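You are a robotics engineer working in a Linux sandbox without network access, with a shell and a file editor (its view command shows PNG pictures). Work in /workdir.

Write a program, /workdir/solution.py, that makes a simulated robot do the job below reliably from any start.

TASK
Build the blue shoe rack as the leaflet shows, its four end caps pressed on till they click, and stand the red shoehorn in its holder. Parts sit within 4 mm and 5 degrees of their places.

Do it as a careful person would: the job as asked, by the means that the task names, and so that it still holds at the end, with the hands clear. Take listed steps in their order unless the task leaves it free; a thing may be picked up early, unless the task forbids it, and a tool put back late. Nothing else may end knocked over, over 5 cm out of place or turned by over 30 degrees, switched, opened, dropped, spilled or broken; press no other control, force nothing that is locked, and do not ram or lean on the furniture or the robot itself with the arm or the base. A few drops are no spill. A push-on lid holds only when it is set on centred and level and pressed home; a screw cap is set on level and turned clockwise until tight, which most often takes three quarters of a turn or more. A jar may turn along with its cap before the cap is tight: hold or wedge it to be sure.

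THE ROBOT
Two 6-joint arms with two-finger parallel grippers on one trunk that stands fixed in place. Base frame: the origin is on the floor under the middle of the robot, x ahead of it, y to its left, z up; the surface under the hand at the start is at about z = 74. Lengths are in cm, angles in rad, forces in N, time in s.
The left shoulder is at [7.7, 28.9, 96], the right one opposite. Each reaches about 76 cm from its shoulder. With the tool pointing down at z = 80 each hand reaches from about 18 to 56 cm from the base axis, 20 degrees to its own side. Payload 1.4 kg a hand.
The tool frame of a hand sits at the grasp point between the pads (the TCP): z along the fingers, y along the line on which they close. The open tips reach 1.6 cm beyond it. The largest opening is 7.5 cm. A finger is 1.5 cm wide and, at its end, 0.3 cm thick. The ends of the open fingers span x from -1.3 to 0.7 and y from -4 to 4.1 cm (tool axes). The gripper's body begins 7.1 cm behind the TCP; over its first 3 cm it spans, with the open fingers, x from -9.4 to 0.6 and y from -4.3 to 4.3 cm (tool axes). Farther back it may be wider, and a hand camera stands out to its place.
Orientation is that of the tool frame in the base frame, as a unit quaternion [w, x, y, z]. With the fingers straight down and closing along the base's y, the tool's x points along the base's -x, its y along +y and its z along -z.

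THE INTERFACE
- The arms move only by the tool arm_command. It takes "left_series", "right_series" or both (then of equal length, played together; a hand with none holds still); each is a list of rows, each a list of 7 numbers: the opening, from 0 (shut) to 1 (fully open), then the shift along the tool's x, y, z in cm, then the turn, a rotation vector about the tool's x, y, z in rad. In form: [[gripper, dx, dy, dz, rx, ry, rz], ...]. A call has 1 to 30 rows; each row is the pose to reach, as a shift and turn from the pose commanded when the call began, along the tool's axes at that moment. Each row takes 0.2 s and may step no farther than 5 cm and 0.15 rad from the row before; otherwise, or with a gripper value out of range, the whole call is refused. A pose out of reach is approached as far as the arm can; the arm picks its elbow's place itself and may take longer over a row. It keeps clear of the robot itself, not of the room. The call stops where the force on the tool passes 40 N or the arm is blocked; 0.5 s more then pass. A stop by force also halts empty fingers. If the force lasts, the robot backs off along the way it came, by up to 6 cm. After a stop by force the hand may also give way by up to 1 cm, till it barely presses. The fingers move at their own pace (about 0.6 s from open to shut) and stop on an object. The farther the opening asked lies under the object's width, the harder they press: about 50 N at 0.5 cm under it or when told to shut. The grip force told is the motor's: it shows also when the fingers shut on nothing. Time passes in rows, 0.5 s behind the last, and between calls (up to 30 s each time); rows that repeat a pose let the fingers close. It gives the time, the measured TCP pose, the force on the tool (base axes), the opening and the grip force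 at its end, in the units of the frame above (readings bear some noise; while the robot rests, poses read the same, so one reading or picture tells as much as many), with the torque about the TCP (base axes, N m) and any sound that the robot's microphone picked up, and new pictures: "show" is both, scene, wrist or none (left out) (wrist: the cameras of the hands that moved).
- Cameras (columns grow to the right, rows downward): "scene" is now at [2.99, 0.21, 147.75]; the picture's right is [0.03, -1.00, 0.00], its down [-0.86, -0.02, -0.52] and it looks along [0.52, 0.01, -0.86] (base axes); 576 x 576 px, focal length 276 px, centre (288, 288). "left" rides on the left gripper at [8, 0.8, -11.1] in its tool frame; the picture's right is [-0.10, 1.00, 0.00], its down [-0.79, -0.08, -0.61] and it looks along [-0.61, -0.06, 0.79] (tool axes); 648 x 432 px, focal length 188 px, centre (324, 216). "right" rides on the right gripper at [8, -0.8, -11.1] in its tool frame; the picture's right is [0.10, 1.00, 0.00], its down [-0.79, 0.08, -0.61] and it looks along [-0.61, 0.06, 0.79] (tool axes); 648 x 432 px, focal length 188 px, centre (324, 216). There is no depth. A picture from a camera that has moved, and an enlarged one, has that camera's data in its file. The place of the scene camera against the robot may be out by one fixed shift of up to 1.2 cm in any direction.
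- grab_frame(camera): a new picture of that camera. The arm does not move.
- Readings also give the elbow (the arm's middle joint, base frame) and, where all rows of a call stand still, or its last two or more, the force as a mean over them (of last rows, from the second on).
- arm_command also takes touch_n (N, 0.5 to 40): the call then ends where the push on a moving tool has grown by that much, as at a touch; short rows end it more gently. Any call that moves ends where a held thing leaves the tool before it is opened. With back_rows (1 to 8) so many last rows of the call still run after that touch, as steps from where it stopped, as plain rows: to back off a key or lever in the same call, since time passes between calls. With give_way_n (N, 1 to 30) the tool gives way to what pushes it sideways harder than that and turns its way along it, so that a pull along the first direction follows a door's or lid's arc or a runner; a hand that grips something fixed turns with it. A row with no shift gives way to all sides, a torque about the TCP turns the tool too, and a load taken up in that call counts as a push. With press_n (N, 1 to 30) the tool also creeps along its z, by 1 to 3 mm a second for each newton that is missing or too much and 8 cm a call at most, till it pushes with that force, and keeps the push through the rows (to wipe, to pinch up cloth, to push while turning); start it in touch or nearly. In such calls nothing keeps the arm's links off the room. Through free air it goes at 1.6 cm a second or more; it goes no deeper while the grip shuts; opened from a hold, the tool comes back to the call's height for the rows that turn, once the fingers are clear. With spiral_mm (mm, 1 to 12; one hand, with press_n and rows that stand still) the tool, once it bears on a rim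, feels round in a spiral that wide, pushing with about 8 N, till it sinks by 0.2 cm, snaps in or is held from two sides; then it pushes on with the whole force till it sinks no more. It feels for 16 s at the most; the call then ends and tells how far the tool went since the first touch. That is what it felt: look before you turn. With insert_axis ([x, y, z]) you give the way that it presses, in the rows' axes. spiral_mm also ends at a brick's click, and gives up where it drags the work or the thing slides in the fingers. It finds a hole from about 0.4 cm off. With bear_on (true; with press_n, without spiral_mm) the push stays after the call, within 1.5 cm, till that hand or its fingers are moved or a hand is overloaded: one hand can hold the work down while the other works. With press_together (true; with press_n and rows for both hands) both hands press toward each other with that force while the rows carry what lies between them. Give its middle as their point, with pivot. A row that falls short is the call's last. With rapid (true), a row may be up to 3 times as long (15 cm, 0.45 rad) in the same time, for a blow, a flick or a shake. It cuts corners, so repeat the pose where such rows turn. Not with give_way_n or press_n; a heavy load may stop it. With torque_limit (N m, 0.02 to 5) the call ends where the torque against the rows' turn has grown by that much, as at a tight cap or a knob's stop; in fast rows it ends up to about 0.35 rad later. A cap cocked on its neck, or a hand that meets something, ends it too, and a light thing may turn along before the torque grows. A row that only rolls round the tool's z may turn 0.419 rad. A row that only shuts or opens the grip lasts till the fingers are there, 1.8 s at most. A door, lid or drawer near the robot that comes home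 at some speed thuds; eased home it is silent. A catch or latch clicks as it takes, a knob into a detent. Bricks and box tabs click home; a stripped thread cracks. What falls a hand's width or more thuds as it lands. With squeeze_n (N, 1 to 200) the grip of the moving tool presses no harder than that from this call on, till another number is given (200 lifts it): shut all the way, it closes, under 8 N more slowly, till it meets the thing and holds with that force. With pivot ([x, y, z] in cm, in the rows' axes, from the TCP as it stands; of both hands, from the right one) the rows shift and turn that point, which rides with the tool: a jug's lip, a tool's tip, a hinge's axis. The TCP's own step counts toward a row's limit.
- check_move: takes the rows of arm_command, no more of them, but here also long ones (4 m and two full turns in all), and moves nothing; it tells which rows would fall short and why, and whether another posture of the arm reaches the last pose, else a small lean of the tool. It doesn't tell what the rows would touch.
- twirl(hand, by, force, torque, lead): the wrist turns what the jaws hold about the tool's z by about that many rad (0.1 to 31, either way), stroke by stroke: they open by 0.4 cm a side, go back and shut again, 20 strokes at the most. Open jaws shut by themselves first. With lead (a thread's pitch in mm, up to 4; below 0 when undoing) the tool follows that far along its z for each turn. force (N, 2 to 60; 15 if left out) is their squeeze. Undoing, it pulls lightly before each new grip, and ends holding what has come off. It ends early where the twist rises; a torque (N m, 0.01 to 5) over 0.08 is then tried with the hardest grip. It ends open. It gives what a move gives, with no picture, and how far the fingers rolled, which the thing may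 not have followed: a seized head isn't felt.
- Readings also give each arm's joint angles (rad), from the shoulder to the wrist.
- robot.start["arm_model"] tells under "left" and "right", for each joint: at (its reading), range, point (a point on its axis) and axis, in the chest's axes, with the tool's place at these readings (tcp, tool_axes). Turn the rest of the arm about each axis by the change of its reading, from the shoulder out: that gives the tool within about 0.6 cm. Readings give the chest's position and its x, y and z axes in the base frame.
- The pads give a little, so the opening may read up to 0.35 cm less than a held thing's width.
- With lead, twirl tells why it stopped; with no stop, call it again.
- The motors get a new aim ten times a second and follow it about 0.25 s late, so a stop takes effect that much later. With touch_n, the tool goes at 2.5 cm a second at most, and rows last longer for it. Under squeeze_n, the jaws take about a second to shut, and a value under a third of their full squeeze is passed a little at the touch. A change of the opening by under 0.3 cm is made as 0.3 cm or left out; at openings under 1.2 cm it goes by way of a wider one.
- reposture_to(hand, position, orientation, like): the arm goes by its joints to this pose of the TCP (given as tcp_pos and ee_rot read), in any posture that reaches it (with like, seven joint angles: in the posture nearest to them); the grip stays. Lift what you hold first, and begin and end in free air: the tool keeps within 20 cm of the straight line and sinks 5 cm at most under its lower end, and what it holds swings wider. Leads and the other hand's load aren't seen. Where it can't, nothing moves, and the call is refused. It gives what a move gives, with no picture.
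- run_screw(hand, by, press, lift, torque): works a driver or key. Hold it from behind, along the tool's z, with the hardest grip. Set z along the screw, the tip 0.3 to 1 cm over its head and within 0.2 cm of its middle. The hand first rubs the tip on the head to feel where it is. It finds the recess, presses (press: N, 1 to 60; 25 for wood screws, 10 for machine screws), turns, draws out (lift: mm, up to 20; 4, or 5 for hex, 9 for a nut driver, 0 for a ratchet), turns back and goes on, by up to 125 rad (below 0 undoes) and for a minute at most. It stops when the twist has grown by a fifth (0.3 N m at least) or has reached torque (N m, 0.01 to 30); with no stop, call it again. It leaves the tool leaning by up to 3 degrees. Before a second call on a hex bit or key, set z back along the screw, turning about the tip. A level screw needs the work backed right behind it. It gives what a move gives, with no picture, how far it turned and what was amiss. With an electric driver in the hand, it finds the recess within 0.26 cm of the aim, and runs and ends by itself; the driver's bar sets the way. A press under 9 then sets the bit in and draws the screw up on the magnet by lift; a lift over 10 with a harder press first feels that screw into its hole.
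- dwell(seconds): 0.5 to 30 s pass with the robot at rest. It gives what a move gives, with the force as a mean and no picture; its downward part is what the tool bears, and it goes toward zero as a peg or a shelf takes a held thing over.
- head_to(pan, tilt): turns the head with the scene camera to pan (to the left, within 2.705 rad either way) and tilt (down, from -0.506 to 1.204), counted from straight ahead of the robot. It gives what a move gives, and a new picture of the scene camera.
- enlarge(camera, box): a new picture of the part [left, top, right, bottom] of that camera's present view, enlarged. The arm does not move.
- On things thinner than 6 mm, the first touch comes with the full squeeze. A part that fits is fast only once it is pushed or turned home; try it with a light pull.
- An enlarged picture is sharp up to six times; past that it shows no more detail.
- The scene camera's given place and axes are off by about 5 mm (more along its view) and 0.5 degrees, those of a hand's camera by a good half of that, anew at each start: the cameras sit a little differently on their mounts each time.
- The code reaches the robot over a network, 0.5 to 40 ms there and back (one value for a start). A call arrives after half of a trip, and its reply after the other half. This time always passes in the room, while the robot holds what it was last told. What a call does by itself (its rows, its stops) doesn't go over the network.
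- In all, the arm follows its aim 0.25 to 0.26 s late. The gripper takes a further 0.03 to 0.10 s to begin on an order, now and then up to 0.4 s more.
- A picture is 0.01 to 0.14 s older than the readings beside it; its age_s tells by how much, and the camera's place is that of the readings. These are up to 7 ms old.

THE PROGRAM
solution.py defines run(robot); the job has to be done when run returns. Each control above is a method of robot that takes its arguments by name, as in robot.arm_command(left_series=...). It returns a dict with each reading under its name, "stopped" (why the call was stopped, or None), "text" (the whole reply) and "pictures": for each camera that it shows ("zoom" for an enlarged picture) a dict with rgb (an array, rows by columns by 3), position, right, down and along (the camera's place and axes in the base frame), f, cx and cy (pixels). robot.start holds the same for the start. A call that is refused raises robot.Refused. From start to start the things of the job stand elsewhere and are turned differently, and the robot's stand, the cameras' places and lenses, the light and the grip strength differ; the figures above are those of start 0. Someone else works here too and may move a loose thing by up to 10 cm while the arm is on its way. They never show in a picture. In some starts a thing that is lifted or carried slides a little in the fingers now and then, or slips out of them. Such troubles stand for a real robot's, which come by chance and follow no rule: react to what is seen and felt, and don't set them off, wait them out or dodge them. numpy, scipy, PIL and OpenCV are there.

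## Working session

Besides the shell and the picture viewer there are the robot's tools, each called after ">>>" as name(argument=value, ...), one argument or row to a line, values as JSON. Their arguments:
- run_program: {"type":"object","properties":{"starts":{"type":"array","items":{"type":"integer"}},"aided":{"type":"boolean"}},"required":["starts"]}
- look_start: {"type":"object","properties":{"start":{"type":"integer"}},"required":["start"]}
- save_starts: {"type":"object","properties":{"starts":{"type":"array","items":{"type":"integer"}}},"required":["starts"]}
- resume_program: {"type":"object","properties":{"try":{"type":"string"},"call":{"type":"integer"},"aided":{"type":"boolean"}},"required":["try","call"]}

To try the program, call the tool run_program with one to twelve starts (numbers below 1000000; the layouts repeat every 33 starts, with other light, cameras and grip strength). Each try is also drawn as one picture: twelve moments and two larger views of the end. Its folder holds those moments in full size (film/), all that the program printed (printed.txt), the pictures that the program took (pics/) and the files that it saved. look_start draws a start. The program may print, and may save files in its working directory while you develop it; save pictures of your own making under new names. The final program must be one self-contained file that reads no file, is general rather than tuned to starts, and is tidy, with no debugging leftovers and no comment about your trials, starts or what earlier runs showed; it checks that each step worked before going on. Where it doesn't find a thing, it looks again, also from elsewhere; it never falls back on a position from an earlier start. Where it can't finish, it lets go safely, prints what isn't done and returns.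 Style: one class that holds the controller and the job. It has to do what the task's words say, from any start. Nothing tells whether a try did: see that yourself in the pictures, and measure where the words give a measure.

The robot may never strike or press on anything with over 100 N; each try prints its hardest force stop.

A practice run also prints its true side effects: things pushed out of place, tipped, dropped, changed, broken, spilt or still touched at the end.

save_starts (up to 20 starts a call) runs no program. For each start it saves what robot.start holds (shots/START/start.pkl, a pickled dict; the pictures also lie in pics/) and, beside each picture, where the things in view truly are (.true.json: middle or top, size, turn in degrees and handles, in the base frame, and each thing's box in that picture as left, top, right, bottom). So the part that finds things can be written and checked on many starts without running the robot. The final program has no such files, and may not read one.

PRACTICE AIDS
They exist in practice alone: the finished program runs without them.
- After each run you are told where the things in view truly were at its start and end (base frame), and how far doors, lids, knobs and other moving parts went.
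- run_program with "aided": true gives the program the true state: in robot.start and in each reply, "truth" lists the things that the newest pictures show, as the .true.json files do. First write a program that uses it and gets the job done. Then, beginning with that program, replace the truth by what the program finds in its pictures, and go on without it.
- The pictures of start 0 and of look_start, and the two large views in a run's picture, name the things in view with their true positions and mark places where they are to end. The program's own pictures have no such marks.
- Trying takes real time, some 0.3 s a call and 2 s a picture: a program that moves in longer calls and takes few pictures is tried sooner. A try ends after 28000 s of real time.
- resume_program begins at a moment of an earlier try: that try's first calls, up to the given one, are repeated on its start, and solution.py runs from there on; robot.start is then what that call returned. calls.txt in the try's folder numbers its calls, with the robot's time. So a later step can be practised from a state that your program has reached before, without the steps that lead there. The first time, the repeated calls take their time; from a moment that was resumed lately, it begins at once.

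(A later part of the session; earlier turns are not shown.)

```bash
cd /workdir; cat src/c_fit.py
```

```text
# ---------------------------------------------------------------- fitting shapes to pictures

class Body:
    """A pose relative to a parent (or to the room), with the shape that rides on it."""

    def __init__(self, T, shape=None, parent=None, kind=None):
        self.T, self.shape, self.parent, self.kind, self.slots = T, shape, parent, kind, None

    def world(self):
        return self.parent.world() @ self.T if self.parent else self.T

    def middle(self):
        return apply(self.world(), self.shape.middle)

    def hull(self):
        return apply(self.world(), self.shape.hull)

    def lineage(self):
        return [self] + (self.parent.lineage() if self.parent else [])

    def put(self, T, parent=None):
        """Sets the pose in the room, and what the body moves with from now on."""
        self.T, self.parent = inv(parent.world()) @ T if parent else T, parent

    def basis(self):
        """How the pose moves with the body's estimated numbers."""
        return np.eye(6)

    def nudge(self, by):
        self.T = self.T @ step(by)


class Belief:
    """The joint covariance of all that is estimated: the poses of things and cameras, and the arms' errors."""

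    def __init__(self):
        self.P, self.bodies = np.zeros((0, 0)), []

    def add(self, body, spread=(0,) * 6):
        body.slots = len(self.P) + np.arange(len(spread))
        self.P = block_diag(self.P, np.diag(np.square(spread)))
        self.bodies.append(body)
        return body

    def fade(self, slots, kept):
        self.P[slots] *= kept
        self.P[:, slots] *= kept

    def doubt(self, body, spread, frame=None, afresh=False):
        """Adds doubt of three shifts and three turns, in the axes of frame or else level about the body's middle."""
        slots = body.slots[-6:]
        if afresh:
            self.fade(slots, 0)
        A = adjoint(inv(body.world()) @ (pose(body.middle()) if frame is None else frame)) * spread
        self.P[np.ix_(slots, slots)] += A @ A.T

    def attach(self, body, parent):
        """Lets the body, where it is now, move with another parent."""
        M, back = np.eye(len(self.P)), inv(body.world())
        M[body.slots] = 0
        for sign, nodes in ((1, body.lineage()), (-1, parent.lineage() if parent else [])):
            for node in nodes:
                M[np.ix_(body.slots, node.slots)] += sign * adjoint(back @ node.world()) @ node.basis()
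        self.P = M @ self.P @ M.T
        body.put(body.world(), parent)

    def basis(self, bodies):
        G = np.zeros((6 * len(bodies), len(self.P)))
        for k, body in enumerate(bodies):
            G[6 * k:6 * k + 6, body.slots] = body.basis()
        return G

    def update(self, G, spread, offset, information):
        gain = self.P @ G.T
        change = gain @ np.linalg.solve(spread, offset)
        self.P -= gain @ np.linalg.solve(np.eye(len(G)) + information @ spread, information) @ gain.T
        self.P = (self.P + self.P.T) / 2
        for body in self.bodies:
            body.nudge(change[body.slots])


class View:
    """A picture, the body of the camera that took it, and the bodies and balls that may block its sight."""

    def __init__(self, picture, camera, solids=(), balls=np.zeros((0, 4))):
        self.camera, self.solids, self.balls, self.f = camera, list(solids), balls, float(picture["f"])
        self.centre = np.array([picture["cx"], picture["cy"]], float) - 0.5
        self.rgb = cv2.GaussianBlur(np.asarray(picture["rgb"], np.float32), (0, 0), 0.7)
        self.size = np.array(self.rgb.shape[1::-1])
        self.balanced = self.rgb / self.grey_cast()
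        self.maps = {}

    def grey_cast(self):
        pixels = self.rgb[::4, ::4].reshape(-1, 3) + 1
        tint = pixels / pixels.mean(1, keepdims=True)
        grey = (np.ptp(tint, axis=1) < 0.45) & (tint[:, 2] < 1.1) & (pixels.mean(1) > 0.5 * pixels.mean())
        return np.median(tint[grey], axis=0).astype(np.float32) if grey.sum() > 50 else np.ones(3, np.float32)

    def colour(self, name):
        """How much each pixel has of a colour: about 0 for none and 1 for the full colour."""
        if name not in self.maps:
            r, g, b = np.moveaxis(self.balanced, 2, 0)
            total = r + g + b + 25
            if name == "blue":
                self.maps[name] = (b - r) / total / 0.3
            elif name == "red":
                self.maps[name] = (r - 2 * g + b) / total / 0.4
            elif name == "wood":
                self.maps[name] = (np.minimum(r - b, 2.5 * (g - b))) / total / 0.2
            else:
                self.maps[name] = np.log(total) / 0.7
        return self.maps[name]

    def project(self, points):
        local = apply(inv(self.camera.world()), points)
        depth = np.maximum(local[..., 2], 0.5)
        return self.centre + self.f * local[..., :2] / depth[..., None], local[..., 2]

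    def shows(self, pixels, border=3):
        return ((pixels > border) & (pixels < self.size - 1 - border)).all(-1)

    @staticmethod
    def sample(image, pixels):
        grid = np.ascontiguousarray(pixels, np.float32).reshape(len(pixels), -1, 2)
        found = cv2.remap(image, grid, None, cv2.INTER_LINEAR, borderMode=cv2.BORDER_REPLICATE)
        return found.reshape(pixels.shape[:-1] + image.shape[2:])

    def edge_maps(self, name, blur):
        """The strength of a colour's edges for six directions, widened by blur pixels."""
        if (name, blur) not in self.maps:
            image = cv2.GaussianBlur(self.colour(name), (0, 0), max(0.6, 0.3 * blur))
            scale = max(1.0, 0.4 * blur) / 8
            gx, gy = cv2.Sobel(image, cv2.CV_32F, 1, 0, scale=scale), cv2.Sobel(image, cv2.CV_32F, 0, 1, scale=scale)
            size = np.hypot(gx, gy) + 1e-6
            strength = np.tanh(size / 0.1)
            self.maps[name, blur] = np.stack([
                cv2.GaussianBlur(strength * (((gx * np.cos(a) + gy * np.sin(a)) / size) ** 4 - 0.2), (0, 0), blur)
                for a in np.arange(6, dtype=np.float32) * np.float32(np.pi / 6)])
        return self.maps[name, blur]

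    def silhouette(self, bodies, border=0):
        """The pixels that the bodies cover, and those within a border of cm round them."""
        mask = np.zeros(self.rgb.shape[:2], np.uint8)
        for body in bodies:
            for solid in body.shape.solids:
                pixels, depth = self.project(apply(body.world(), solid))
                if depth.min() > 1:
                    outline = cv2.convexHull(np.rint(pixels).astype(np.int32))
                    cv2.fillConvexPoly(mask, outline, 1)
                    cv2.polylines(mask, [outline], True, 1, max(1, int(2 * border * self.f / depth.mean())))
        return mask > 0


def hidden(eye, points, bodies, balls):
    """Which points have one of the balls, or a solid of the bodies, between them and the eye."""
    rays, far = unit(points - eye), size(points - eye)

    def behind(centres, radii):
        along = np.clip(rays @ (centres - eye).T, 0, far[:, None])
        return (size(centres - eye) ** 2 - 2 * along * (rays @ (centres - eye).T) + along ** 2 < radii ** 2).any(1)

    covered = behind(balls[:, :3], balls[:, 3])
    for body in bodies:
        near = np.flatnonzero(behind(body.middle()[None], body.shape.radius) & ~covered)
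        back = inv(body.world())
        start, way = apply(back, eye), (rays[near] * (far[near, None] - 0.12)) @ back[:3, :3].T
        for planes in body.shape.planes if len(near) else ():
            height, slope = planes[:, :3] @ start + planes[:, 3] + 0.002, way @ planes[:, :3].T
            at = -height / np.where(np.abs(slope) < 1e-9, 1e-9, slope)
            covered[near] |= np.where(slope < 0, at, 0).max(1) < np.where(slope >= 0, at, 1).min(1).clip(max=1)
    return covered


class Fit:
    """Moves bodies and cameras, within their doubt, until the targets' edges lie on edges in the pictures."""
    MODEL_ERROR = np.array([0.008, 0.008, 0.008, 0.0004, 0.0004, 0.0004])
    rng = np.random.default_rng(0)

    def __init__(self, belief, views, targets):
        self.belief, self.views, self.targets = belief, views, targets
        nodes = [node for body in targets + [view.camera for view in views] for node in body.lineage()]
        self.free = [node for node in dict.fromkeys(nodes) if node.slots is not None]
        self.prior = [body.T for body in self.free]
        self.basis = belief.basis(self.free)
        self.spread = self.basis @ belief.P @ self.basis.T + np.diag(np.tile(self.MODEL_ERROR ** 2, len(self.free)))
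        self.stiffness, self.information = np.linalg.inv(self.spread), 0 * self.spread
        self.matches = []

    def offset(self):
        return np.concatenate([gap(T, body.T) for T, body in zip(self.prior, self.free)])

    def move(self, by):
        for k, body in enumerate(self.free):
            body.T = body.T @ step(by[6 * k:6 * k + 6])

    def undo(self):
        for T, body in zip(self.prior, self.free):
            body.T = T

    def accept(self):
        offset = self.offset()
        self.undo()
        self.belief.update(self.basis, self.spread, offset, self.information)

    def solve(self, *wanted):
        """Refines the poses, as they are or else after coarse searches, and keeps the best match of the wanted."""
        def outcome():
            away = self.offset()
            score = np.mean([self.share(body, weighted=True) for body in wanted]) + self.share()
            return score - 0.002 * away @ self.stiffness @ away, [body.T for body in self.free], self.information, self.matches

        self.refine()
        best = outcome()
        for alone in [None, *(body for body in wanted if body.parent and body in self.free)] * 2:
            if all(self.share(body, weighted=True) > 0.84 for body in ([alone] if alone else wanted)):
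                continue
            if not alone:
                self.undo()
            self.search(alone).refine()
            best = max(best, outcome(), key=lambda result: result[0])
            _, poses, self.information, self.matches = best
            for body, T in zip(self.free, poses):
                body.T = T
        return self

    def share(self, *bodies, weighted=False):
        """The share of the visible edge points, of these targets or of all, that lie on an edge in the pictures."""
        sets = [(good, weights ** weighted) for body, weights, good in self.matches if body in bodies or not bodies]
        return sum(good @ weights for good, weights in sets) / max(sum(weights.sum() for _, weights in sets), 12)

    def visible_edges(self, alone=None):
        for view in self.views:
            eye = view.camera.world()[:3, 3]
            for body in [alone] if alone else self.targets:
                T = body.world()
                edges = body.shape.outline(apply(inv(T), eye))
                pixels, depth = view.project(apply(T, edges[:, :3]))
                edges = edges[view.shows(pixels) & (depth > 2)]
                points = apply(T, edges[:, :3])
                across = size(np.cross(unit(points - eye), edges[:, 3:] @ T[:3, :3].T))
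                solids = dict.fromkeys(view.solids + [body]) if view.solids else ()
                edges = edges[~hidden(eye, points, solids, view.balls) & (across > 0.2)]
                if len(edges):
                    yield view, body, edges

    def linearise(self, view, body, edges):
        """Pixels, image normals and depths of edge points, and how the pixels move with the free poses."""
        T, C = body.world(), view.camera.world()
        points = apply(T, edges[:, :3])
        pixels, depth = view.project(points)
        slope = (view.f * C[:3, :2].T - (pixels - view.centre)[:, :, None] * C[:3, 2]) / depth[:, None, None]
        along = unit(np.einsum("nij,nj->ni", slope, edges[:, 3:] @ T[:3, :3].T))
        motion = np.zeros((len(points), 2, len(self.spread)))
        for k, node in enumerate(self.free):
            sign = (node in body.lineage()) - (node in view.camera.lineage())
            if sign:
                N = node.world()
                lever = np.cross((points - N[:3, 3])[:, None], slope)
                motion[:, :, 6 * k:6 * k + 6] = sign * np.concatenate([slope @ N[:3, :3], lever @ N[:3, :3]], 2)
        return pixels, along[:, ::-1] * [-1, 1], depth, motion

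    def search(self, alone=None):
        """A coarse random search over the free poses, or that of one target alone, on ever sharper edge maps."""
        chosen = np.repeat([alone in (None, body) for body in self.free], 6)
        mean, covariance = -self.offset() * chosen, self.spread * np.outer(chosen, chosen)
        for _ in range(6):
            sets = []
            for view, body, edges in self.visible_edges(alone):
                edges = self.rng.permutation(edges)[:200]
                pixels, normals, _, motion = self.linearise(view, body, edges)
                width = np.sqrt(((motion @ covariance) * motion).sum((1, 2)).mean())
                sets.append((view, body.shape, edges, pixels, normals, motion, width))
            if all(width < 2 for *_, width in sets):
                break
            trials = self.rng.multivariate_normal(mean, covariance, 1500, method="eigh").astype(np.float32)
            trials[0] = 0
            away = trials + self.offset()
            score = -0.3 * ((away @ self.stiffness) * away).sum(1)
            for view, shape, edges, pixels, normals, motion, width in sets:
                blur = 1.5 if width < 7 else 3 if width < 16 else 6
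                moves = trials @ motion.reshape(-1, len(mean)).T.astype(np.float32)
                at = np.clip(np.rint(pixels + moves.reshape(len(trials), -1, 2)), 0, view.size - 1).astype(int)
                way = np.rint(np.arctan2(normals[:, 1], normals[:, 0]) / (np.pi / 6)).astype(int) % 6
                score += view.edge_maps(shape.colour, blur)[way, at[..., 1], at[..., 0]] @ shape.weights(edges) * max(1, blur / 2)
            best = trials[np.argsort(-score)[:40]]
            centre = best[:8].mean(0)
            self.move(centre)
            mean, covariance = 0 * mean, 1.5 * (best - centre).T @ (best - centre) / len(best) + 0.02 * covariance
        return self

    @staticmethod
    def nearby_edges(view, colour, pixels, normals, reach):
        """For each point, the offsets along its normal and the strengths of the three best edges."""
        offsets = np.arange(-reach - 1, reach + 1.01, 0.5)
        grid = pixels[:, None] + offsets[None, :, None] * normals[:, None]
        along = normals[:, None, ::-1] * [-1, 1]
        profile = sum(view.sample(view.rgb, grid + s * along) for s in (-1, 0, 1)) / 3
        change = np.linalg.norm(profile[:, 2:] - profile[:, :-2], axis=2)
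        level = np.linalg.norm(profile[:, 1:-1], axis=2) + 40
        left, mid, right = change[:, :-2], change[:, 1:-1], change[:, 2:]
        strength = np.where((mid > left) & (mid >= right) & view.shows(grid[:, 2:-2], 1), mid / level[:, 1:-1], 0)
        if colour != "grey":
            tint = np.clip(4 * view.sample(view.colour(colour), grid) - 0.8, 0, 1)
            farther = np.clip(4 * view.sample(view.colour(colour), 2 * grid - pixels[:, None]) - 0.8, 0, 0.4)
            strength *= np.maximum(ndimage.maximum_filter1d(tint, 9, axis=1)[:, 2:-2], farther.max(1, keepdims=True))
        where = offsets[2:-2] + 0.25 * (left - right) / np.minimum(left - 2 * mid + right, -1e-6)
        best = np.argsort(-strength, axis=1)[:, :3]
        return np.take_along_axis(where, best, 1), np.take_along_axis(strength, best, 1)

    def refine(self):
        for reach in (5, 3, 2.5):
            sets, owners, self.matches = [], [], []
            for view, body, edges in self.visible_edges():
                owners.append((body, body.shape.weights(edges)))
                pixels, normals, depth, motion = self.linearise(view, body, edges)
                scale = view.f / depth
                wide = reach * max(1.0, np.median(scale) / 20)
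                where, strength = self.nearby_edges(view, body.shape.colour, pixels, normals, np.ceil(wide))
                noise = np.hypot(0.4, 0.025 * scale)
                sets.append((np.einsum("ni,nik->nk", normals, motion), where, strength, noise, wide + 0 * noise))
            if not sets:
                break
            J, where, strength, noise, wide = (np.concatenate(column) for column in zip(*sets))
            trust = np.clip((strength - 0.015) / 0.05, 0, 1) * np.sqrt(strength / (strength[:, :1] + 1e-9))
            pull, by = self.stiffness @ self.offset(), np.zeros(len(self.spread))
            for share in (0.5, 0.35, 0.25, 0.15, 0, 0):
                miss = where - (J @ by)[:, None]
                weights = trust / (1 + (miss / np.maximum(1.5 * noise, share * wide)[:, None]) ** 2) ** 2
                pick = weights.argmax(1)[:, None]
                weight = 0.25 * weights.max(1) / noise ** 2
                self.information = J.T @ (J * weight[:, None])
                wanted = J.T @ (weight * np.take_along_axis(where, pick, 1)[:, 0])
                by = np.linalg.solve(self.information + self.stiffness, wanted - pull)
            self.move(by)
            good = ((np.abs(where - (J @ by)[:, None]) < 2.2 * noise[:, None]) & (strength > 0.025)).any(1)
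            good = np.split(good, np.cumsum([len(weights) for _, weights in owners]))
            self.matches = [(*owner, found) for owner, found in zip(owners, good)]
        return self
```

```bash
cd /workdir; cat src/d_kin.py src/e_plan.py; cat dev/debug.py dev/build.sh dev/ed.py dev/x2.py dev/s.sh
```

```text
# ---------------------------------------------------------------- the arms

class Arm(Body):
    """One arm: its kinematics, the errors of its readings as learnt so far, and the true pose T of its tool.

    The joints are base turn, shoulder, elbow, wrist pitch, wrist swing and roll. The errors are a shift and turn
    of the base, joint offsets, the joints' sag under weight, a shift and turn of the tool, and a passing rest.
    """
    UPPER, FORE, WRIST, TIP = 26.4, np.array([-6.0, 0, 24.5]), 7.2, np.array([4.4, 0, 16.8])
    BASE, JOINTS, SAG, TOOL, REST = (slice(k, k + 6) for k in range(0, 30, 6))
    SPREAD = np.array([[0.3, 0.3, 0.3, 0.008, 0.008, 0.008], [0.035] * 6, [0, 0.003, 0.003, 0.008, 0.008, 0.004],
                       [0.25, 0.25, 0.25, 0.015, 0.015, 0.015], [0.1, 0.1, 0.1, 0.003, 0.003, 0.003]]).ravel()
    PLAY = np.array([0.008, 0.012, 0.016, 0.028, 0.025, 0.025])
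    PARK = np.array([0.0, -0.6, 1.8, 1.2, 1.45, -0.5])
    STRIDE, WIDEST = np.array([45.0, 45, 40, 26, 22, 12]), 7.5

    def __init__(self, side, model):
        super().__init__(np.eye(4), HAND)
        self.side, self.sign = side, 1 if side == "right" else -1
        self.base = np.array([6.0, -30.0 * self.sign, 96.0])
        self.low, self.high = np.delete(np.array(model["range"]), 2, 0).T
        self.errors = np.zeros(30)
        self.errors[self.SAG] = 0, 0, 0, 0.014, 0.014, 0
        self.fingers = [Body(np.eye(4), shape, self) for shape in FINGERS]
        self.camera = Body(np.eye(4), parent=self)
        self.read, self.width, self.opening, self.force, self.held = np.eye(4), 0.0, self.WIDEST, np.zeros(3), None
        self.aim = np.eye(4)

    def links(self, q):
        """Tool poses, and the points and axes of the joints, for joint angles of shape (..., 6)."""
        q, s = np.asarray(q, float), self.sign
        A = spin(2, s * q[..., 0])
        shoulder = self.base + 2 * A[..., 0]
        elbow = shoulder + self.UPPER * (A @ spin(1, q[..., 1]))[..., 2]
        wrist = elbow + A @ spin(1, q[..., 1] + q[..., 2]) @ self.FORE
        W = A @ spin(1, q[..., 1:4].sum(-1))
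        swing = wrist + self.WRIST * W[..., 2]
        R = W @ spin(0, s * (q[..., 4] - np.pi / 2)) @ spin(2, s * q[..., 5])
        points = np.stack([self.base + 0 * shoulder, shoulder, elbow, wrist, swing, swing], -2)
        axes = np.stack([s * A[..., 2], A[..., 1], A[..., 1], A[..., 1], s * W[..., 0], s * R[..., 2]], -2)
        return pose(swing + R @ self.TIP, R), points, axes

    def forward(self, q):
        return self.links(q)[0]

    def inverse(self, T):
        """Joint angles for tool poses of shape (..., 4, 4), and how far they keep from their limits."""
        R, s = T[..., :3, :3], self.sign
        swing = T[..., :3, 3] - R @ self.TIP - self.base
        heading = np.arctan2(swing[..., 1], swing[..., 0])
        local = spin(2, -heading) @ R
        lean = -np.arcsin(np.clip(local[..., 1, 2], -1, 1))
        pitch = np.arctan2(local[..., 0, 2], local[..., 2, 2]) % (2 * np.pi)
        rest = spin(0, -lean) @ spin(1, -pitch) @ local
        out = np.hypot(swing[..., 0], swing[..., 1]) - 2 - self.WRIST * np.sin(pitch)
        up = swing[..., 2] - self.WRIST * np.cos(pitch)
        fore = np.linalg.norm(self.FORE)
        cosine = (out ** 2 + up ** 2 - self.UPPER ** 2 - fore ** 2) / (2 * self.UPPER * fore)
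        bend = np.arccos(np.clip(cosine, -1, 1))
        shoulder = np.arctan2(out, up) - np.arctan2(fore * np.sin(bend), self.UPPER + fore * np.cos(bend))
        elbow = bend - np.arctan2(self.FORE[0], self.FORE[2])
        q = np.stack([s * heading, shoulder, elbow, pitch - shoulder - elbow, np.pi / 2 + s * lean,
                      s * np.arctan2(rest[..., 1, 0], rest[..., 0, 0])], -1)
        room = np.minimum(q - self.low, self.high - q).min(-1)
        return q, np.minimum(room, np.where(cosine < 1, bend - 0.25, 0.75 - cosine))

    def weight_torques(self, q):
        T, points, axes = self.links(q)
        hand = T[..., :3, 3] + T[..., :3, :3] @ [-4.4, 0, -10]
        shoulder, elbow, wrist, swing = np.moveaxis(points[..., 1:5, :], -2, 0)
        masses = [(1.5, (shoulder + elbow) / 2, 2), (1.0, (elbow + wrist) / 2, 3), (0.45, wrist, 4), (0.4, swing, 5),
                  (0.7, hand, 6)]
        return sum((axes * np.cross(place[..., None, :] - points, -0.098 * mass * UP)).sum(-1) * (np.arange(6) < joints)
                   for mass, place, joints in masses)

    def joint_errors(self, q):
        return self.errors[self.JOINTS] + self.errors[self.SAG] * self.weight_torques(q)

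    def end_errors(self):
        return (pose(self.base) @ step(self.errors[self.BASE]) @ pose(-self.base),
                step(self.errors[self.TOOL]) @ step(self.errors[self.REST]))

    def true_pose(self, read):
        q, (before, after) = self.inverse(read)[0], self.end_errors()
        return before @ self.forward(q + self.joint_errors(q)) @ inv(self.forward(q)) @ read @ after

    def read_pose(self, T):
        """What the readings show when the tool truly is at the poses T."""
        before, after = self.end_errors()
        q = self.inverse(inv(before) @ T @ inv(after))[0]
        return self.forward(q - self.joint_errors(q - self.joint_errors(q)))

    def basis(self):
        q = self.inverse(self.read)[0]
        T, points, axes = self.links(q)
        joints = np.hstack([np.cross(axes, T[:3, 3] - points) @ T[:3, :3], axes @ T[:3, :3]]).T
        return np.hstack([adjoint(inv(T) @ pose(self.base)), joints, joints * self.weight_torques(q), np.eye(6), np.eye(6)])

    def nudge(self, by):
        wanted = self.T @ step(self.basis() @ by)
        self.errors += by
        self.errors[self.REST] += gap(self.true_pose(self.read), wanted)
        self.T = self.true_pose(self.read)

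    def take_readings(self, reply, belief):
        w, *xyz = reply[self.side + "_ee_rot"]
        read = pose(reply[self.side + "_tcp_pos"], Rotation.from_quat([*xyz, w]).as_matrix())
        moved = gap(self.read, read)
        way = size(moved[:3]) / 40 + size(moved[3:]) / 1.5
        if way > 0.002:
            kept, slots = np.exp(-way), self.slots[self.REST]
            self.errors[self.REST] *= kept
            belief.fade(slots, kept)
            belief.P[slots, slots] += (1 - kept ** 2) * self.SPREAD[self.REST] ** 2 + (0.15 * self.SPREAD[self.REST]) ** 2
        self.read, self.T = read, self.true_pose(read)
        self.width, self.force = reply[self.side + "_gripper_width"], np.array(reply[self.side + "_contact_force"])
        for side, finger in zip((-1, 1), self.fingers):
            finger.T = pose((0, side * self.width / 2, 0))

    def allow_for_trailing(self, share):
        """Moves aim, the readings that the present command is expected to give, toward the actual readings."""
        self.aim = self.aim @ step(share * gap(self.aim, self.read))

    def joints(self):
        return self.inverse(self.T)[0]

    @staticmethod
    def finger_balls(opening):
        """Balls (x, y, z, radius) in the tool's frame that fill the fingers."""
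        slices = [(1.5, -0.6, 0.3), (0.9, -1.2, 0.38), (0.3, -1.8, 0.48), (-0.5, -2.7, 0.72), (-1.5, -3.9, 1.1),
                  (-2.7, -5.7, 1.7), (-4.0, -7.7, 2.3), (-5.3, -9.3, 2.9)]
        return np.array([(x, side * (opening + thick) / 2, z, thick / 2) for z, back, thick in slices for side in (-1, 1)
                         for x in np.linspace(0.7 - thick / 2, back + thick / 2, 3 if z > 0.5 else 5)])

    def body_balls(self, q):
        """The centres, for joint angles of shape (n, 6), and the radii of balls that fill the hand and the arm."""
        T, points, axes = self.links(q)
        hand = np.array([(x, y, -7.3, 1.9) for x in (-0.7, -4.3, -7.9) for y in (-3, 0, 3)]
                        + [(-4.4, 0, -11, 3.1), (-4.4, 0, -14.5, 3.1), (8.3, -0.8 * self.sign, -11.4, 1.5)]
                        + [(x, 0, -11.6, 1.1) for x in (0, 2, 4, 6)])
        shoulder, elbow, wrist, swing = np.moveaxis(points[:, 1:5], 1, 0)
        links = [swing, swing - 4.2 * self.sign * axes[:, 4], wrist] + [wrist + k / 5 * (elbow - wrist) for k in range(1, 6)]
        links += [elbow + k / 4 * (shoulder - elbow) for k in (1, 2)]
        return np.concatenate([apply(T, hand[:, :3]), np.stack(links, 1)], 1), np.r_[hand[:, 3], 4.2, 3.8, [5.0] * 8]

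    def balls(self, q):
        """Balls (x, y, z, radius) in the room that fill the arm at the joint angles q."""
        (centres, radii), fingers = self.body_balls(q[None]), self.finger_balls(self.width)
        return np.vstack([np.c_[centres[0], radii], np.c_[apply(self.forward(q), fingers[:, :3]), fingers[:, 3]]])

    def hand_balls(self):
        """Balls in the tool's frame that fill the fingers and what they hold."""
        if not self.held:
            return np.vstack([self.finger_balls(self.width), self.finger_balls(self.opening)])
        load = self.held.shape.balls
        return np.vstack([self.finger_balls(self.width), np.c_[apply(self.held.T, load[:, :3]), load[:, 3]]])


# ---------------------------------------------------------------- grips and paths

def grip(place, heading, tilt, depth, lean=0.0):
    """The tool's pose in the frame of a part whose place lies depth in front of the tool's centre point."""
    return pose(place) @ turned(1, lean) @ tool((0, 0, 0), heading, tilt) @ pose((0, 0, -depth))


def shallow(radius, tilt):
    """The depth of a grip on a lying rod that keeps the finger tips just off the table."""
    return 1.65 - (radius - 0.2 - 0.55 * abs(np.cos(tilt))) / abs(np.sin(tilt))


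def rail_grips():
    firm = [(grip((0, 0, z), 0, tilt, 0.6), abs(z) / 3) for z in (-3, 0, 3) for tilt in degrees(50, 130, 10)]
    lying = [(grip((0, 0, z), 0, tilt, shallow(RAIL_RADIUS, tilt)), 6 + abs(z) / 2)
             for z in (-6, -3, 0, 3, 6) for tilt in degrees(50, 130, 20)]
    return firm + lying


def post_grips():
    firm = [(grip((0, 0, z), 0, np.radians(tilt), 0.3), 4 * (z > SHOULDER))
            for z, tilt in ((17.1, 15), (17.1, 30), (13.6, 28), (13.2, 36), (12.4, 44), (11.5, 51), (11, 58))]
    lying = [(grip((0, 0, z), 0, tilt, shallow(0.78, tilt)), 6 + abs(z - 11) / 2)
             for z in (7, 11, 13.5) for tilt in np.radians([-58, -45, 56, 63, 70, 90, 110, 130])]
    return firm + lying


def frame_grips():
    """Across an upright frame, across one that lies on another face, and by a tooth of one that lies far off."""
    upright = [(grip((0, y, 1.42), heading, tilt, 0.8 + 1.7 * abs(lean), lean), (y / 6) ** 2 + (6 + 8 * abs(lean)) * (lean != 0))
               for y in (-7.8, -4, 0, 4, 7.8) for heading in ACROSS for tilt in degrees(-20, 50, 10)
               for lean in np.radians([-25, -15, 0, 15, 25])]
    tipped = [(grip((0, y, FRAME_TOP / 2), heading, tilt, 1.55, -roll), 12 + (y / 4) ** 2)
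              for y in (-7.8, -4, 0, 4, 7.8) for heading in ACROSS for tilt in degrees(-15, 45, 15) for roll in FRAME.rolls[1:]]
    tooth = [(grip((x, y, z), heading, np.radians(tilt), 1.65), 10 + abs(y) / 4) for y in (-4, 0, 4)
             for x, z, heading, tilt in ((-0.6, 2.05, 0, 45), (-0.55, 2.1, 0, 55), (-0.5, 2.1, 0, 65),
                                         (-1.7, 2.1, np.pi, 45), (-1.6, 2.43, np.pi, 55), (-1.53, 2.68, np.pi, 62))]
    return upright + tipped + tooth


class Kind:
    """A kind of part and how it is handled.

    width    what the fingers close on; they come with the given opening
    depth    how far it is lowered from the mouth of its seat
    grips    tool poses in its frame, each with a cost
    turns    the poses in which it looks the same
    joints   the points at which it meets the rack
    play     how exactly it has to be lined up
    shove    how far the arm may push on against it at the mouth
    caught   how deep it has to be in to be let go
    release  its pose, from its seat, when the fingers open by spare
    """

    def __init__(self, name, shape, width, opening, depth, grips, turns=np.eye(4)[None], joints=((0, 0, 0),),
                 play=0.12, shove=0.5, caught=0.7, spare=1.0, release=np.eye(4)):
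        self.name, self.shape, self.width, self.opening, self.depth = name, shape, width, opening, depth
        self.grips, self.costs = (np.array(column) for column in zip(*grips))
        self.turns, self.joints, self.rise, self.slack = turns, joints, depth + 2, width + spare
        self.play, self.shove, self.caught, self.release = play, shove, caught, release


ACROSS, LYING, SPINS = (-np.pi / 2, np.pi / 2), turned(1, np.pi / 2), turned(2, degrees(0, 345, 15))
BASES = Kind("foot", FOOT, 2.59, 4.6, 4.5,
             [(grip((x, y, 2.0), heading, tilt, 0.5), abs(y) / 8) for x in (-SPAN, SPAN) for y in (-7.8, 0, 7.8)
              for heading in ACROSS for tilt in degrees(0, 40, 20)])
RAILS = Kind("rail", RAIL, 1.3, 2.7, NOTCH_DEPTH, rail_grips(), np.concatenate([SPINS, turned(0, np.pi) @ SPINS]),
             joints=[(0, 0, -RAIL_HALF), (0, 0, RAIL_HALF)])
POSTS = Kind("post", POST, 1.5, 3.3, FOOT_TOP - FLOOR, post_grips(), SPINS, play=0.07, shove=0.27, caught=1.1)
FRAMES = Kind("side frame", FRAME, 2.59, 3.85, POST_LENGTH - SHOULDER, frame_grips(),
              joints=[(0, -PITCH, 0), (0, PITCH, 0)], caught=1.4)
CAPS = Kind("end cap", CAP, 2.0, 3.8, POST_LENGTH - SHOULDER - FRAME_TOP,
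            [(grip((0, 0, 1.15), 0, tilt, 0.95), 0) for tilt in np.radians([0, 10, 20, 30, 38, 44, 50])]
            + [(grip((0, 0, 1.05), 0, tilt, 1.1), 4) for tilt in degrees(58, 340, 12)], SPINS)
HORNS = Kind("shoehorn", HORN, 0.7, 2.8, FOOT_TOP - FLOOR - 1.4,
             [(grip((0.25, 0, 13.9), heading, tilt, 0.9), 0) for heading in ACROSS for tilt in degrees(-30, 40, 10)],
             play=0.09, shove=0.27, spare=0.65, release=pose((0.02, 0, 1.4)) @ turned(1, 0.055))


class Seat:
    """The place T, in the foot's frame, of a part of a kind. It rests on parts of the kind bearer, or on the foot."""

    def __init__(self, kind, T, bearer=None):
        self.kind, self.T, self.bearer, self.part = kind, T, bearer, None


def leaflet_steps():
    shelf = FLOOR + SHOULDER
    lower, upper = (top - NOTCH_DEPTH + RAIL_RADIUS for top in (FOOT_TOP, shelf + FRAME_TOP))
    return {"lower rails": [Seat(RAILS, pose((0, y, lower)) @ LYING) for y in NOTCHES],
            "posts": [Seat(POSTS, pose((x, y, FLOOR))) for x, y in HOLES],
            "side frames": [Seat(FRAMES, flat(x, 0, shelf, np.pi * (x < 0)), POSTS) for x in (-SPAN, SPAN)],
            "end caps": [Seat(CAPS, pose((x, y, shelf + FRAME_TOP)), POSTS) for x, y in HOLES],
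            "upper rails": [Seat(RAILS, pose((0, y, upper)) @ LYING, FRAMES) for y in NOTCHES],
            "shoehorn": [Seat(HORNS, pose((*SLOT, FLOOR)))]}


BACK_OFF = pose((0, 0, -5.0))


class Room:
    """What an arm has to keep clear of: the table, the blocks of some bodies, and some balls.

    least holds the smallest allowed margin of the joints, gap at the fingers and gap round the arm.
    """
    FAR, ROOMY, TIGHT = 8.0, (0.05, 0.08, 0.5), (0.0, -0.2, -0.2)
    rng = np.random.default_rng(0)
< truncated lines 268-327 >
...ray([start, goal])
        gaps = self.clearance(arm, ends, hand)

        def free(q):
            needed = (gaps - 0.2 + 0.12 * size((q[:, None] - ends) * arm.STRIDE)).min(1)
            return self.clearance(arm, q, hand) > np.minimum(needed, berth)

        def open_between(a, b):
            if (a, b) not in known:
                known[a, b] = known[b, a] = free(np.linspace(nodes[a], nodes[b], int(lengths[a, b] / 1.5))).all()
            return known[a, b]

        nodes, known = np.vstack([ends, arm.PARK]), {}
        trials = raised(arm.forward(ends)[:, None], np.array([3.0, 7, 12, 18, 25])).reshape(-1, 4, 4)
        for spread in (5, 9, 14, 20, 25):
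            along = arm.forward(start + self.rng.uniform(-0.3, 1.3, (40, 1)).clip(0, 1) * (goal - start))
            along = along @ step(self.rng.normal(0, spread / 60, (40, 6)) * [0, 0, 0, 1, 1, 1])
            along = shifted(along, spread * self.rng.uniform((-1.5, -1, 0), (0.5, 1, 2), (40, 3)))
            q, margin = arm.inverse(np.concatenate([trials, along]))
            nodes, trials = np.vstack([nodes, q[(margin > 0.15) & free(q)]]), trials[:0]
            lengths = size((nodes[:, None] - nodes) * arm.STRIDE) + 8
            for _ in range(80):
                for pair, passable in known.items():
                    lengths[pair] *= passable
                route = route_to(1, csgraph.dijkstra(csr_matrix(lengths), indices=0, return_predecessors=True)[1])
                if route[0] != 0:
                    break
                if all(open_between(*pair) for pair in chain(route)):
                    return list(nodes[route])
        return None


def route_to(node, predecessors):
    route = [node]
    while predecessors[route[0]] >= 0:
        route.insert(0, predecessors[route[0]])
    return route


# ================================================================ development only
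import pickle, sys, time, types, os, traceback, functools
np.set_printoptions(precision=2, suppress=True, linewidth=200)
_log = open("log.txt", "w", buffering=1)
_state = dict(n=0, truth=[], calls=0, depth=0)
_NAMES = {id(v): k for k, v in list(globals().items()) if isinstance(v, Shape)}
def _name(b): return _NAMES.get(id(b.shape), "fing" if b.shape else "cam")
def L(*a): print("%4.0f" % _state.get("t", 0), " " * _state["depth"] + " ".join(map(str, a)), file=_log)
def _pose(T): return "(%.1f %.1f %.1f|%.0f)" % (*T[:3, 3], np.degrees(yaw_of(T)))
def _tool(T): return "(%.1f %.1f %.1f|h%.0f t%.0f l%.0f)" % (*T[:3, 3], np.degrees(np.arctan2(-T[0, 1], T[1, 1])), np.degrees(np.arccos(-T[2, 2].clip(-1, 1))), np.degrees(np.arcsin(T[2, 1])))
def _fmt(a):
    if isinstance(a, Plan): return "Plan(%.1f %s %s@%s ->%s)" % (a.cost, a.arm and a.arm.side, _name(a.part), a.arm and _tool(a.part.world() @ a.grip), _pose(a.goal))
    if isinstance(a, Arm): return a.side
    if isinstance(a, Kind): return a.name
    if isinstance(a, Seat): return a.kind.name + _pose(a.T)
    if isinstance(a, Body): return _name(a) + _pose(a.world())
    if isinstance(a, np.ndarray) and a.shape == (4, 4): return _pose(a)
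    if isinstance(a, tuple): return " ".join(map(_fmt, a))
    if isinstance(a, (bool, np.bool_, str, type(None))): return str(a)
    if isinstance(a, float): return "%.2f" % a
    return ""
def _trace(name, result=False):
    f = getattr(ShoeRack, name, None)
    if f is None: return
    def g(self, *a, **k):
        if not result: L(name, _fmt(a), "c%d" % _state["calls"])
        _state["depth"] += 1
        try: r = f(self, *a, **k)
        except Setback as e: L("!! Setback", e); raise
        finally: _state["depth"] -= 1
        if result: L(name, _fmt(a), "=>", _fmt(r))
        return r
    setattr(ShoeRack, name, g)
for _n in "survey review place_foot fit_part pick shift set_down put_away insert let_go overlook make_way give_up press_from_above lose scan inspect".split(): _trace(_n)
for _n in "find stopover press handiness next_move".split(): _trace(_n, True)
def _wrap(cls, name):
    def deco(g):
        f = getattr(cls, name); setattr(cls, name, lambda self, *a, **k: g(f, self, *a, **k))
    return deco
@_wrap(ShoeRack, "command")
def _(f, self, arm, reads, **o):
    r = False
    try: r = f(self, arm, reads, **o)
    finally:
      if not r or o or _state.get("verbose") or "heard" in self.reply["text"] or "out of reach" in self.reply["text"]:
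        L("cmd", len(reads), o, "at", arm.read[:3, 3], "lag", reads[-1][:3, 3] - arm.read[:3, 3], "F", arm.force, "w", arm.width, self.reply["stopped"], "|", " / ".join(l for l in self.reply["text"].split("\n") if not l.startswith(("left_", "right_", "t:", "chest", "head", "right joints", "left joints")))[:300])
    return r
DROPS = {}
@_wrap(ShoeRack, "pick")
def _(f, self, plan):
    k = plan.part.kind.name; n = _state[k] = _state.get(k, 0) + 1; d = DROPS.get((k, n))
    _state["drop"] = d and [np.random.default_rng(int(abs(self.tray.T[0, 3]) * 1000) + n).uniform(*d), None]
    return f(self, plan)
@_wrap(ShoeRack, "command")
def _(f, self, arm, reads):
    d = _state.get("drop")
    if d and arm.held and arm.opening == 0:
        if d[1] is None: d[1] = arm.aim[:3, 3].copy()
        far = [k for k, r in enumerate(reads) if size(r[:3, 3] - d[1]) > d[0]]
        if far:
            _state["drop"] = None; f(self, arm, reads[:far[0] + 1]); L("FORCED DROP %.1f" % d[0], _fmt(arm.held))
            arm.opening = arm.width + 1.5; f(self, arm, [arm.aim] * 4); arm.opening = 0; f(self, arm, [arm.aim] * 6)
    return f(self, arm, reads)
@_wrap(ShoeRack, "lower")
def _(f, self, arm, over, *a):
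    F = arm.force; p = arm.held; e = (apply(p.world(), p.kind.joints) - apply(over(p.kind.depth), p.kind.joints)).ravel(); r = f(self, arm, over, *a)
    L("LOWER", p.kind.name, "from", e, "got %.2f of %.1f" % (r, p.kind.depth), "trail", arm.read[:3, 3] - arm.aim[:3, 3], "F", F, "->", arm.force); return r
@_wrap(ShoeRack, "press")
def _(f, self, *a):
    _state["verbose"] = True; r = f(self, *a); _state["verbose"] = False; return r
_miss = ShoeRack.miss
def _logged_miss(part, T, *a):
    r = _miss(part, T, *a)
    if r < 5: L("miss %.2f" % r, (apply(part.world(), part.kind.joints) - apply(T, part.kind.joints)).ravel())
    return r
ShoeRack.miss = staticmethod(_logged_miss)
@_wrap(ShoeRack, "settle")
def _(f, self, arm, T, within, points=((0, 0, 0),)):
    c = _state["calls"]; r = f(self, arm, T, within, points); L("settle x%d" % (_state["calls"] - c), (apply(arm.T, points) - apply(T, points)).ravel()); return r
@_wrap(ShoeRack, "set_fingers")
def _(f, self, arm, o):
    r = f(self, arm, o); L("fingers", o, "->", arm.width, "F", arm.force); return r
@_wrap(Room, "path")
def _(f, self, arm, a, b, hand, berth):
    r = f(self, arm, a, b, hand, berth); L("path", arm.side, berth, None if r is None else len(r), "to", _tool(arm.forward(b)), "gaps", self.clearance(arm, np.array([a, b]), hand)); return r
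_KEY = dict(FOOT="foot", FRAME="frame", RAIL="rail", POST="post", CAP="cap", HORN="horn")
def _truth(b):
    c = [np.array(t["centre"]) for t in _state["truth"] if _KEY.get(_name(b), "?") in t["name"]]
    return min(c, key=lambda c: size(c - b.middle())) if c else None
@_wrap(ShoeRack, "observe")
def _(f, self, views, targets, landmarks=()):
    _state["n"] += 1; n = _state["n"]
    bodies = list(dict.fromkeys([*targets, *landmarks]))
    if not views: L("obs none", _fmt(targets[0])); return f(self, views, targets, landmarks)
    def rel(): return [inv(views[0].camera.world()) @ b.world() for b in targets]
    before, fits = rel(), []
    blob = pickle.dumps(dict(belief=self.belief, targets=targets, landmarks=landmarks, things=self.things, arms=self.arms, truth=_state["truth"], views=[(v.raw, v.camera, v.solids, v.balls) for v in views])) if KEEP_FITS else None
    r = f(self, views, targets, landmarks)
    fit = _state["fit"]
    moves = ["%.2f" % size(apply(A, b.shape.middle) - apply(B, b.shape.middle)) for A, B, b in zip(before, rel(), targets)]
    shares = " ".join("%s %.2f/%d" % (_name(b), fit.share(b), sum(len(g) for o, _, g in fit.matches if o is b)) for b in bodies[:3])
    extra = ""
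    for b in bodies[:2]:
        t, t0 = _truth(b), self.foot and _truth(self.foot)
        if t is not None and b is not self.foot: extra += " | %s err %s" % (_name(b), b.middle() - t - (0 if t0 is None else (self.foot.middle() - t0) * [1, 1, 0]))
    L("obs#%d" % n, "OK" if r else "FAIL", shares, "moved", *moves, extra)
    ims = []
    for v in views:
        im = np.clip(v.rgb * 1.3, 0, 255).astype(np.uint8); F = Fit.__new__(Fit); F.views, F.targets = [v], bodies
        for _, b, e in F.visible_edges():
            for u in v.project(apply(b.world(), e[:, :3]))[0]: cv2.circle(im, (int(u[0] * 16), int(u[1] * 16)), 9, (255, 255, 0), -1, cv2.LINE_AA, 4)
        ims.append(cv2.resize(im, None, fx=432 / im.shape[0], fy=432 / im.shape[0], interpolation=cv2.INTER_AREA))
    cv2.imwrite("o%03d.jpg" % n, np.hstack(ims)[..., ::-1], [cv2.IMWRITE_JPEG_QUALITY, 85])
    if blob and (KEEP_FITS == "all" or not r): open("o%03d.pkl" % n, "wb").write(blob)
    return r
@_wrap(ShoeRack, "inspect")
def _(f, self):
    r = f(self); fit = _state["fit"]; L("INSPECT", len(fit.views), " ".join("%s %.2f" % (_name(b)[:2], fit.share(b)) for b in fit.targets)); return r
@_wrap(ShoeRack, "weigh")
def _(f, self, body, guess):
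    r = f(self, body, guess); _state.setdefault("w", []).append("%.2f" % r.cost); return r
@_wrap(ShoeRack, "guesses")
def _(f, self, body, view, eyes):
    _state["g"] = _state.get("g", 0) + 1; n = _state["g"]; seen = [view]
    try:
        for gs in f(self, body, view, eyes):
            seen += [v for v in gs[0].views if v not in seen]
            try: yield gs
            finally: L("guesses", _name(body), _pose(gs[0].T), len(gs[0].views), *_state.pop("w", []))
    finally:
        L("search g%03d" % n); open("g%03d.pkl" % n, "wb").write(pickle.dumps(dict(job=_plain(self), body=body, truth=_state["truth"], views=[(v.raw, v.camera, v.solids, v.balls) for v in seen])))
@_wrap(Fit, "solve")
def _(f, self, *a): _state["fit"] = self; return f(self, *a)
@_wrap(View, "__init__")
def _(f, self, picture, *a):
    f(self, picture, *a); self.raw = dict(picture, rgb=cv2.imencode(".jpg", np.asarray(picture["rgb"]), [cv2.IMWRITE_JPEG_QUALITY, 96, cv2.IMWRITE_JPEG_SAMPLING_FACTOR, cv2.IMWRITE_JPEG_SAMPLING_FACTOR_444])[1])
class _Robot:
    def __init__(s, robot): s._r, s.start, s.Refused = robot, robot.start, robot.Refused
    def __getattr__(s, name):
        def call(**k):
            _state["calls"] += 1
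            r = getattr(s._r, name)(**k); _state["t"] = r.get("t", _state.get("t", 0))
            if name != "arm_command" and "heard" in r["text"]: L("HEARD in", name, r["text"][-200:])
            if r.get("truth"):
                _state["truth"] = r["truth"] + (_state["truth"] if _state.get("still") else []); _state["still"] = True
            if name == "arm_command": _state["still"] = False
            return r
        return call
def _shared(name): return globals()[name]
for _k, _v in list(globals().items()):
    if isinstance(_v, (Shape, Kind)): _v._global = _k
def _reduce(self, protocol): return (_shared, (self._global,)) if hasattr(self, "_global") else object.__reduce_ex__(self, protocol)
Shape.__reduce_ex__ = Kind.__reduce_ex__ = _reduce
import copy, zlib, base64
def _plain(job):
    d = {k: v for k, v in job.__dict__.items() if k not in ("robot", "reply")}
    d["lenses"] = {k: copy.copy(v) for k, v in job.lenses.items()}
    for v in d["lenses"].values(): v.rgb = v.balanced = v.raw = None; v.maps = {}
    return d
def _checkpoint(job, tag):
    open("ck%04d.pkl" % _state["calls"], "wb").write(zlib.compress(pickle.dumps(_plain(job)))); L("checkpoint", _state["calls"], tag)
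for _n in ("advance", "insert", "place_foot", "review", "let_go"):
    _wrap(ShoeRack, _n)(lambda f, self, *a, _n=_n, **k: (_checkpoint(self, _n), f(self, *a, **k))[1])
def _go_on(job):
    try: job.assemble()
    except Setback as e: job.give_up(e)
RESUME, BODY = None, None
def _resumed(robot):
    job = ShoeRack.__new__(ShoeRack); job.__dict__.update(pickle.loads(zlib.decompress(base64.b64decode(RESUME[1]))))
    job.robot, job.reply, _state["calls"] = robot, robot.start, RESUME[0]
    (BODY or _go_on)(job)
_run = run
def run(robot):
    sys.modules[__name__] = types.ModuleType(__name__); sys.modules[__name__].__dict__.update(globals())
    try: (_resumed if RESUME else (lambda r: BODY(ShoeRack(r))) if BODY else _run)(_Robot(robot))
    except Exception: L(traceback.format_exc()); print(traceback.format_exc()[-600:])
    L("end calls", _state["calls"])
KEEP_FITS = "all"

#!/bin/bash
cd /workdir; cat src/[a-f]_*.py > solution.py
if [ "$1" = dev ]; then cat dev/debug.py >> solution.py; shift; for l in "$@"; do echo "$l" >> solution.py; done; fi
python3 -m py_compile solution.py && wc -l solution.py && python3 dev/lint.py
def sub(f,a,b,n=1):
    f={'A':'a_geom','B':'b_shapes','C':'c_fit','D':'d_kin','F':'e_find','P':'e_plan','J':'f_job'}.get(f,f)
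    f='/workdir/src/%s.py'%f if '/' not in f else f
    s=open(f).read(); assert a in s,(f,a); assert n!=1 or s.count(a)==1,('ambiguous',a); open(f,'w').write(s.replace(a,b))
def between(f,a,b,new):
    f='/workdir/src/%s.py'%{'A':'a_geom','B':'b_shapes','C':'c_fit','D':'d_kin','F':'e_find','P':'e_plan','J':'f_job'}[f]
    s=open(f).read(); i=s.index(a); j=s.index(b,i); open(f,'w').write(s[:i]+new+s[j:])
def BODY(job):
    job.get_ready(); job.attempt(job.survey)
    for p in (job.loose(HORNS)[0], job.loose(POSTS)[1], job.loose(RAILS)[5]): job.lose(p, [(p.parent, p.T)])
    job.review()
    for kind, d in ((RAILS, (3, 14)), (POSTS, (3, 12)), (FRAMES, (4, 12)), (CAPS, (3, 12)), (HORNS, (3, 10))):
        try:
            seat = [s for s in job.seats if s.kind is kind][1]
            arm = job.arms[kind is not RAILS]
            best = None
            for part in job.loose(kind):
                costs, tools = job.room(arm, [part]).stances(arm, kind, part.world(), kind.opening); costs = costs + kind.costs
                if best is None or costs.min() < best.cost: best = Plan(costs.min(), arm, part, inv(part.world()) @ tools[costs.argmin()], part.world())
            DROPS[kind.name, _state.get(kind.name, 0) + 1] = d
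            job.pick(best)
            job.go(arm, tool((40, -3, 100 + 8 * (kind in (POSTS, HORNS))), 0.5 * arm.sign, 0.5))
        except Setback as e: print(e)
        job.review()
        L("TRUTH", [(t["name"], t["centre"], t.get("size"), t.get("turn")) for t in {t["name"] + str(t["centre"]): t for t in _state["truth"] if kind.name in t["name"]}.values()])
        L("KNOWN", [(b.middle(), _pose(b.world()), b.world()[2, :3]) for b in job.loose(kind)], "LOST", [_name(b) for b in job.lost])
        job.lost.clear()
    job.park()
#!/bin/bash
# s.sh RUN_startS PATTERN BEFORE AFTER [max matches]
grep -v -E "checkpoint|^ *[0-9]+ +miss " /workdir/runs/$1/log.txt | grep -m ${5:-1} -E -B $3 -A $4 "$2" | sed -E 's/ +/ /g' | cut -c1-175
```

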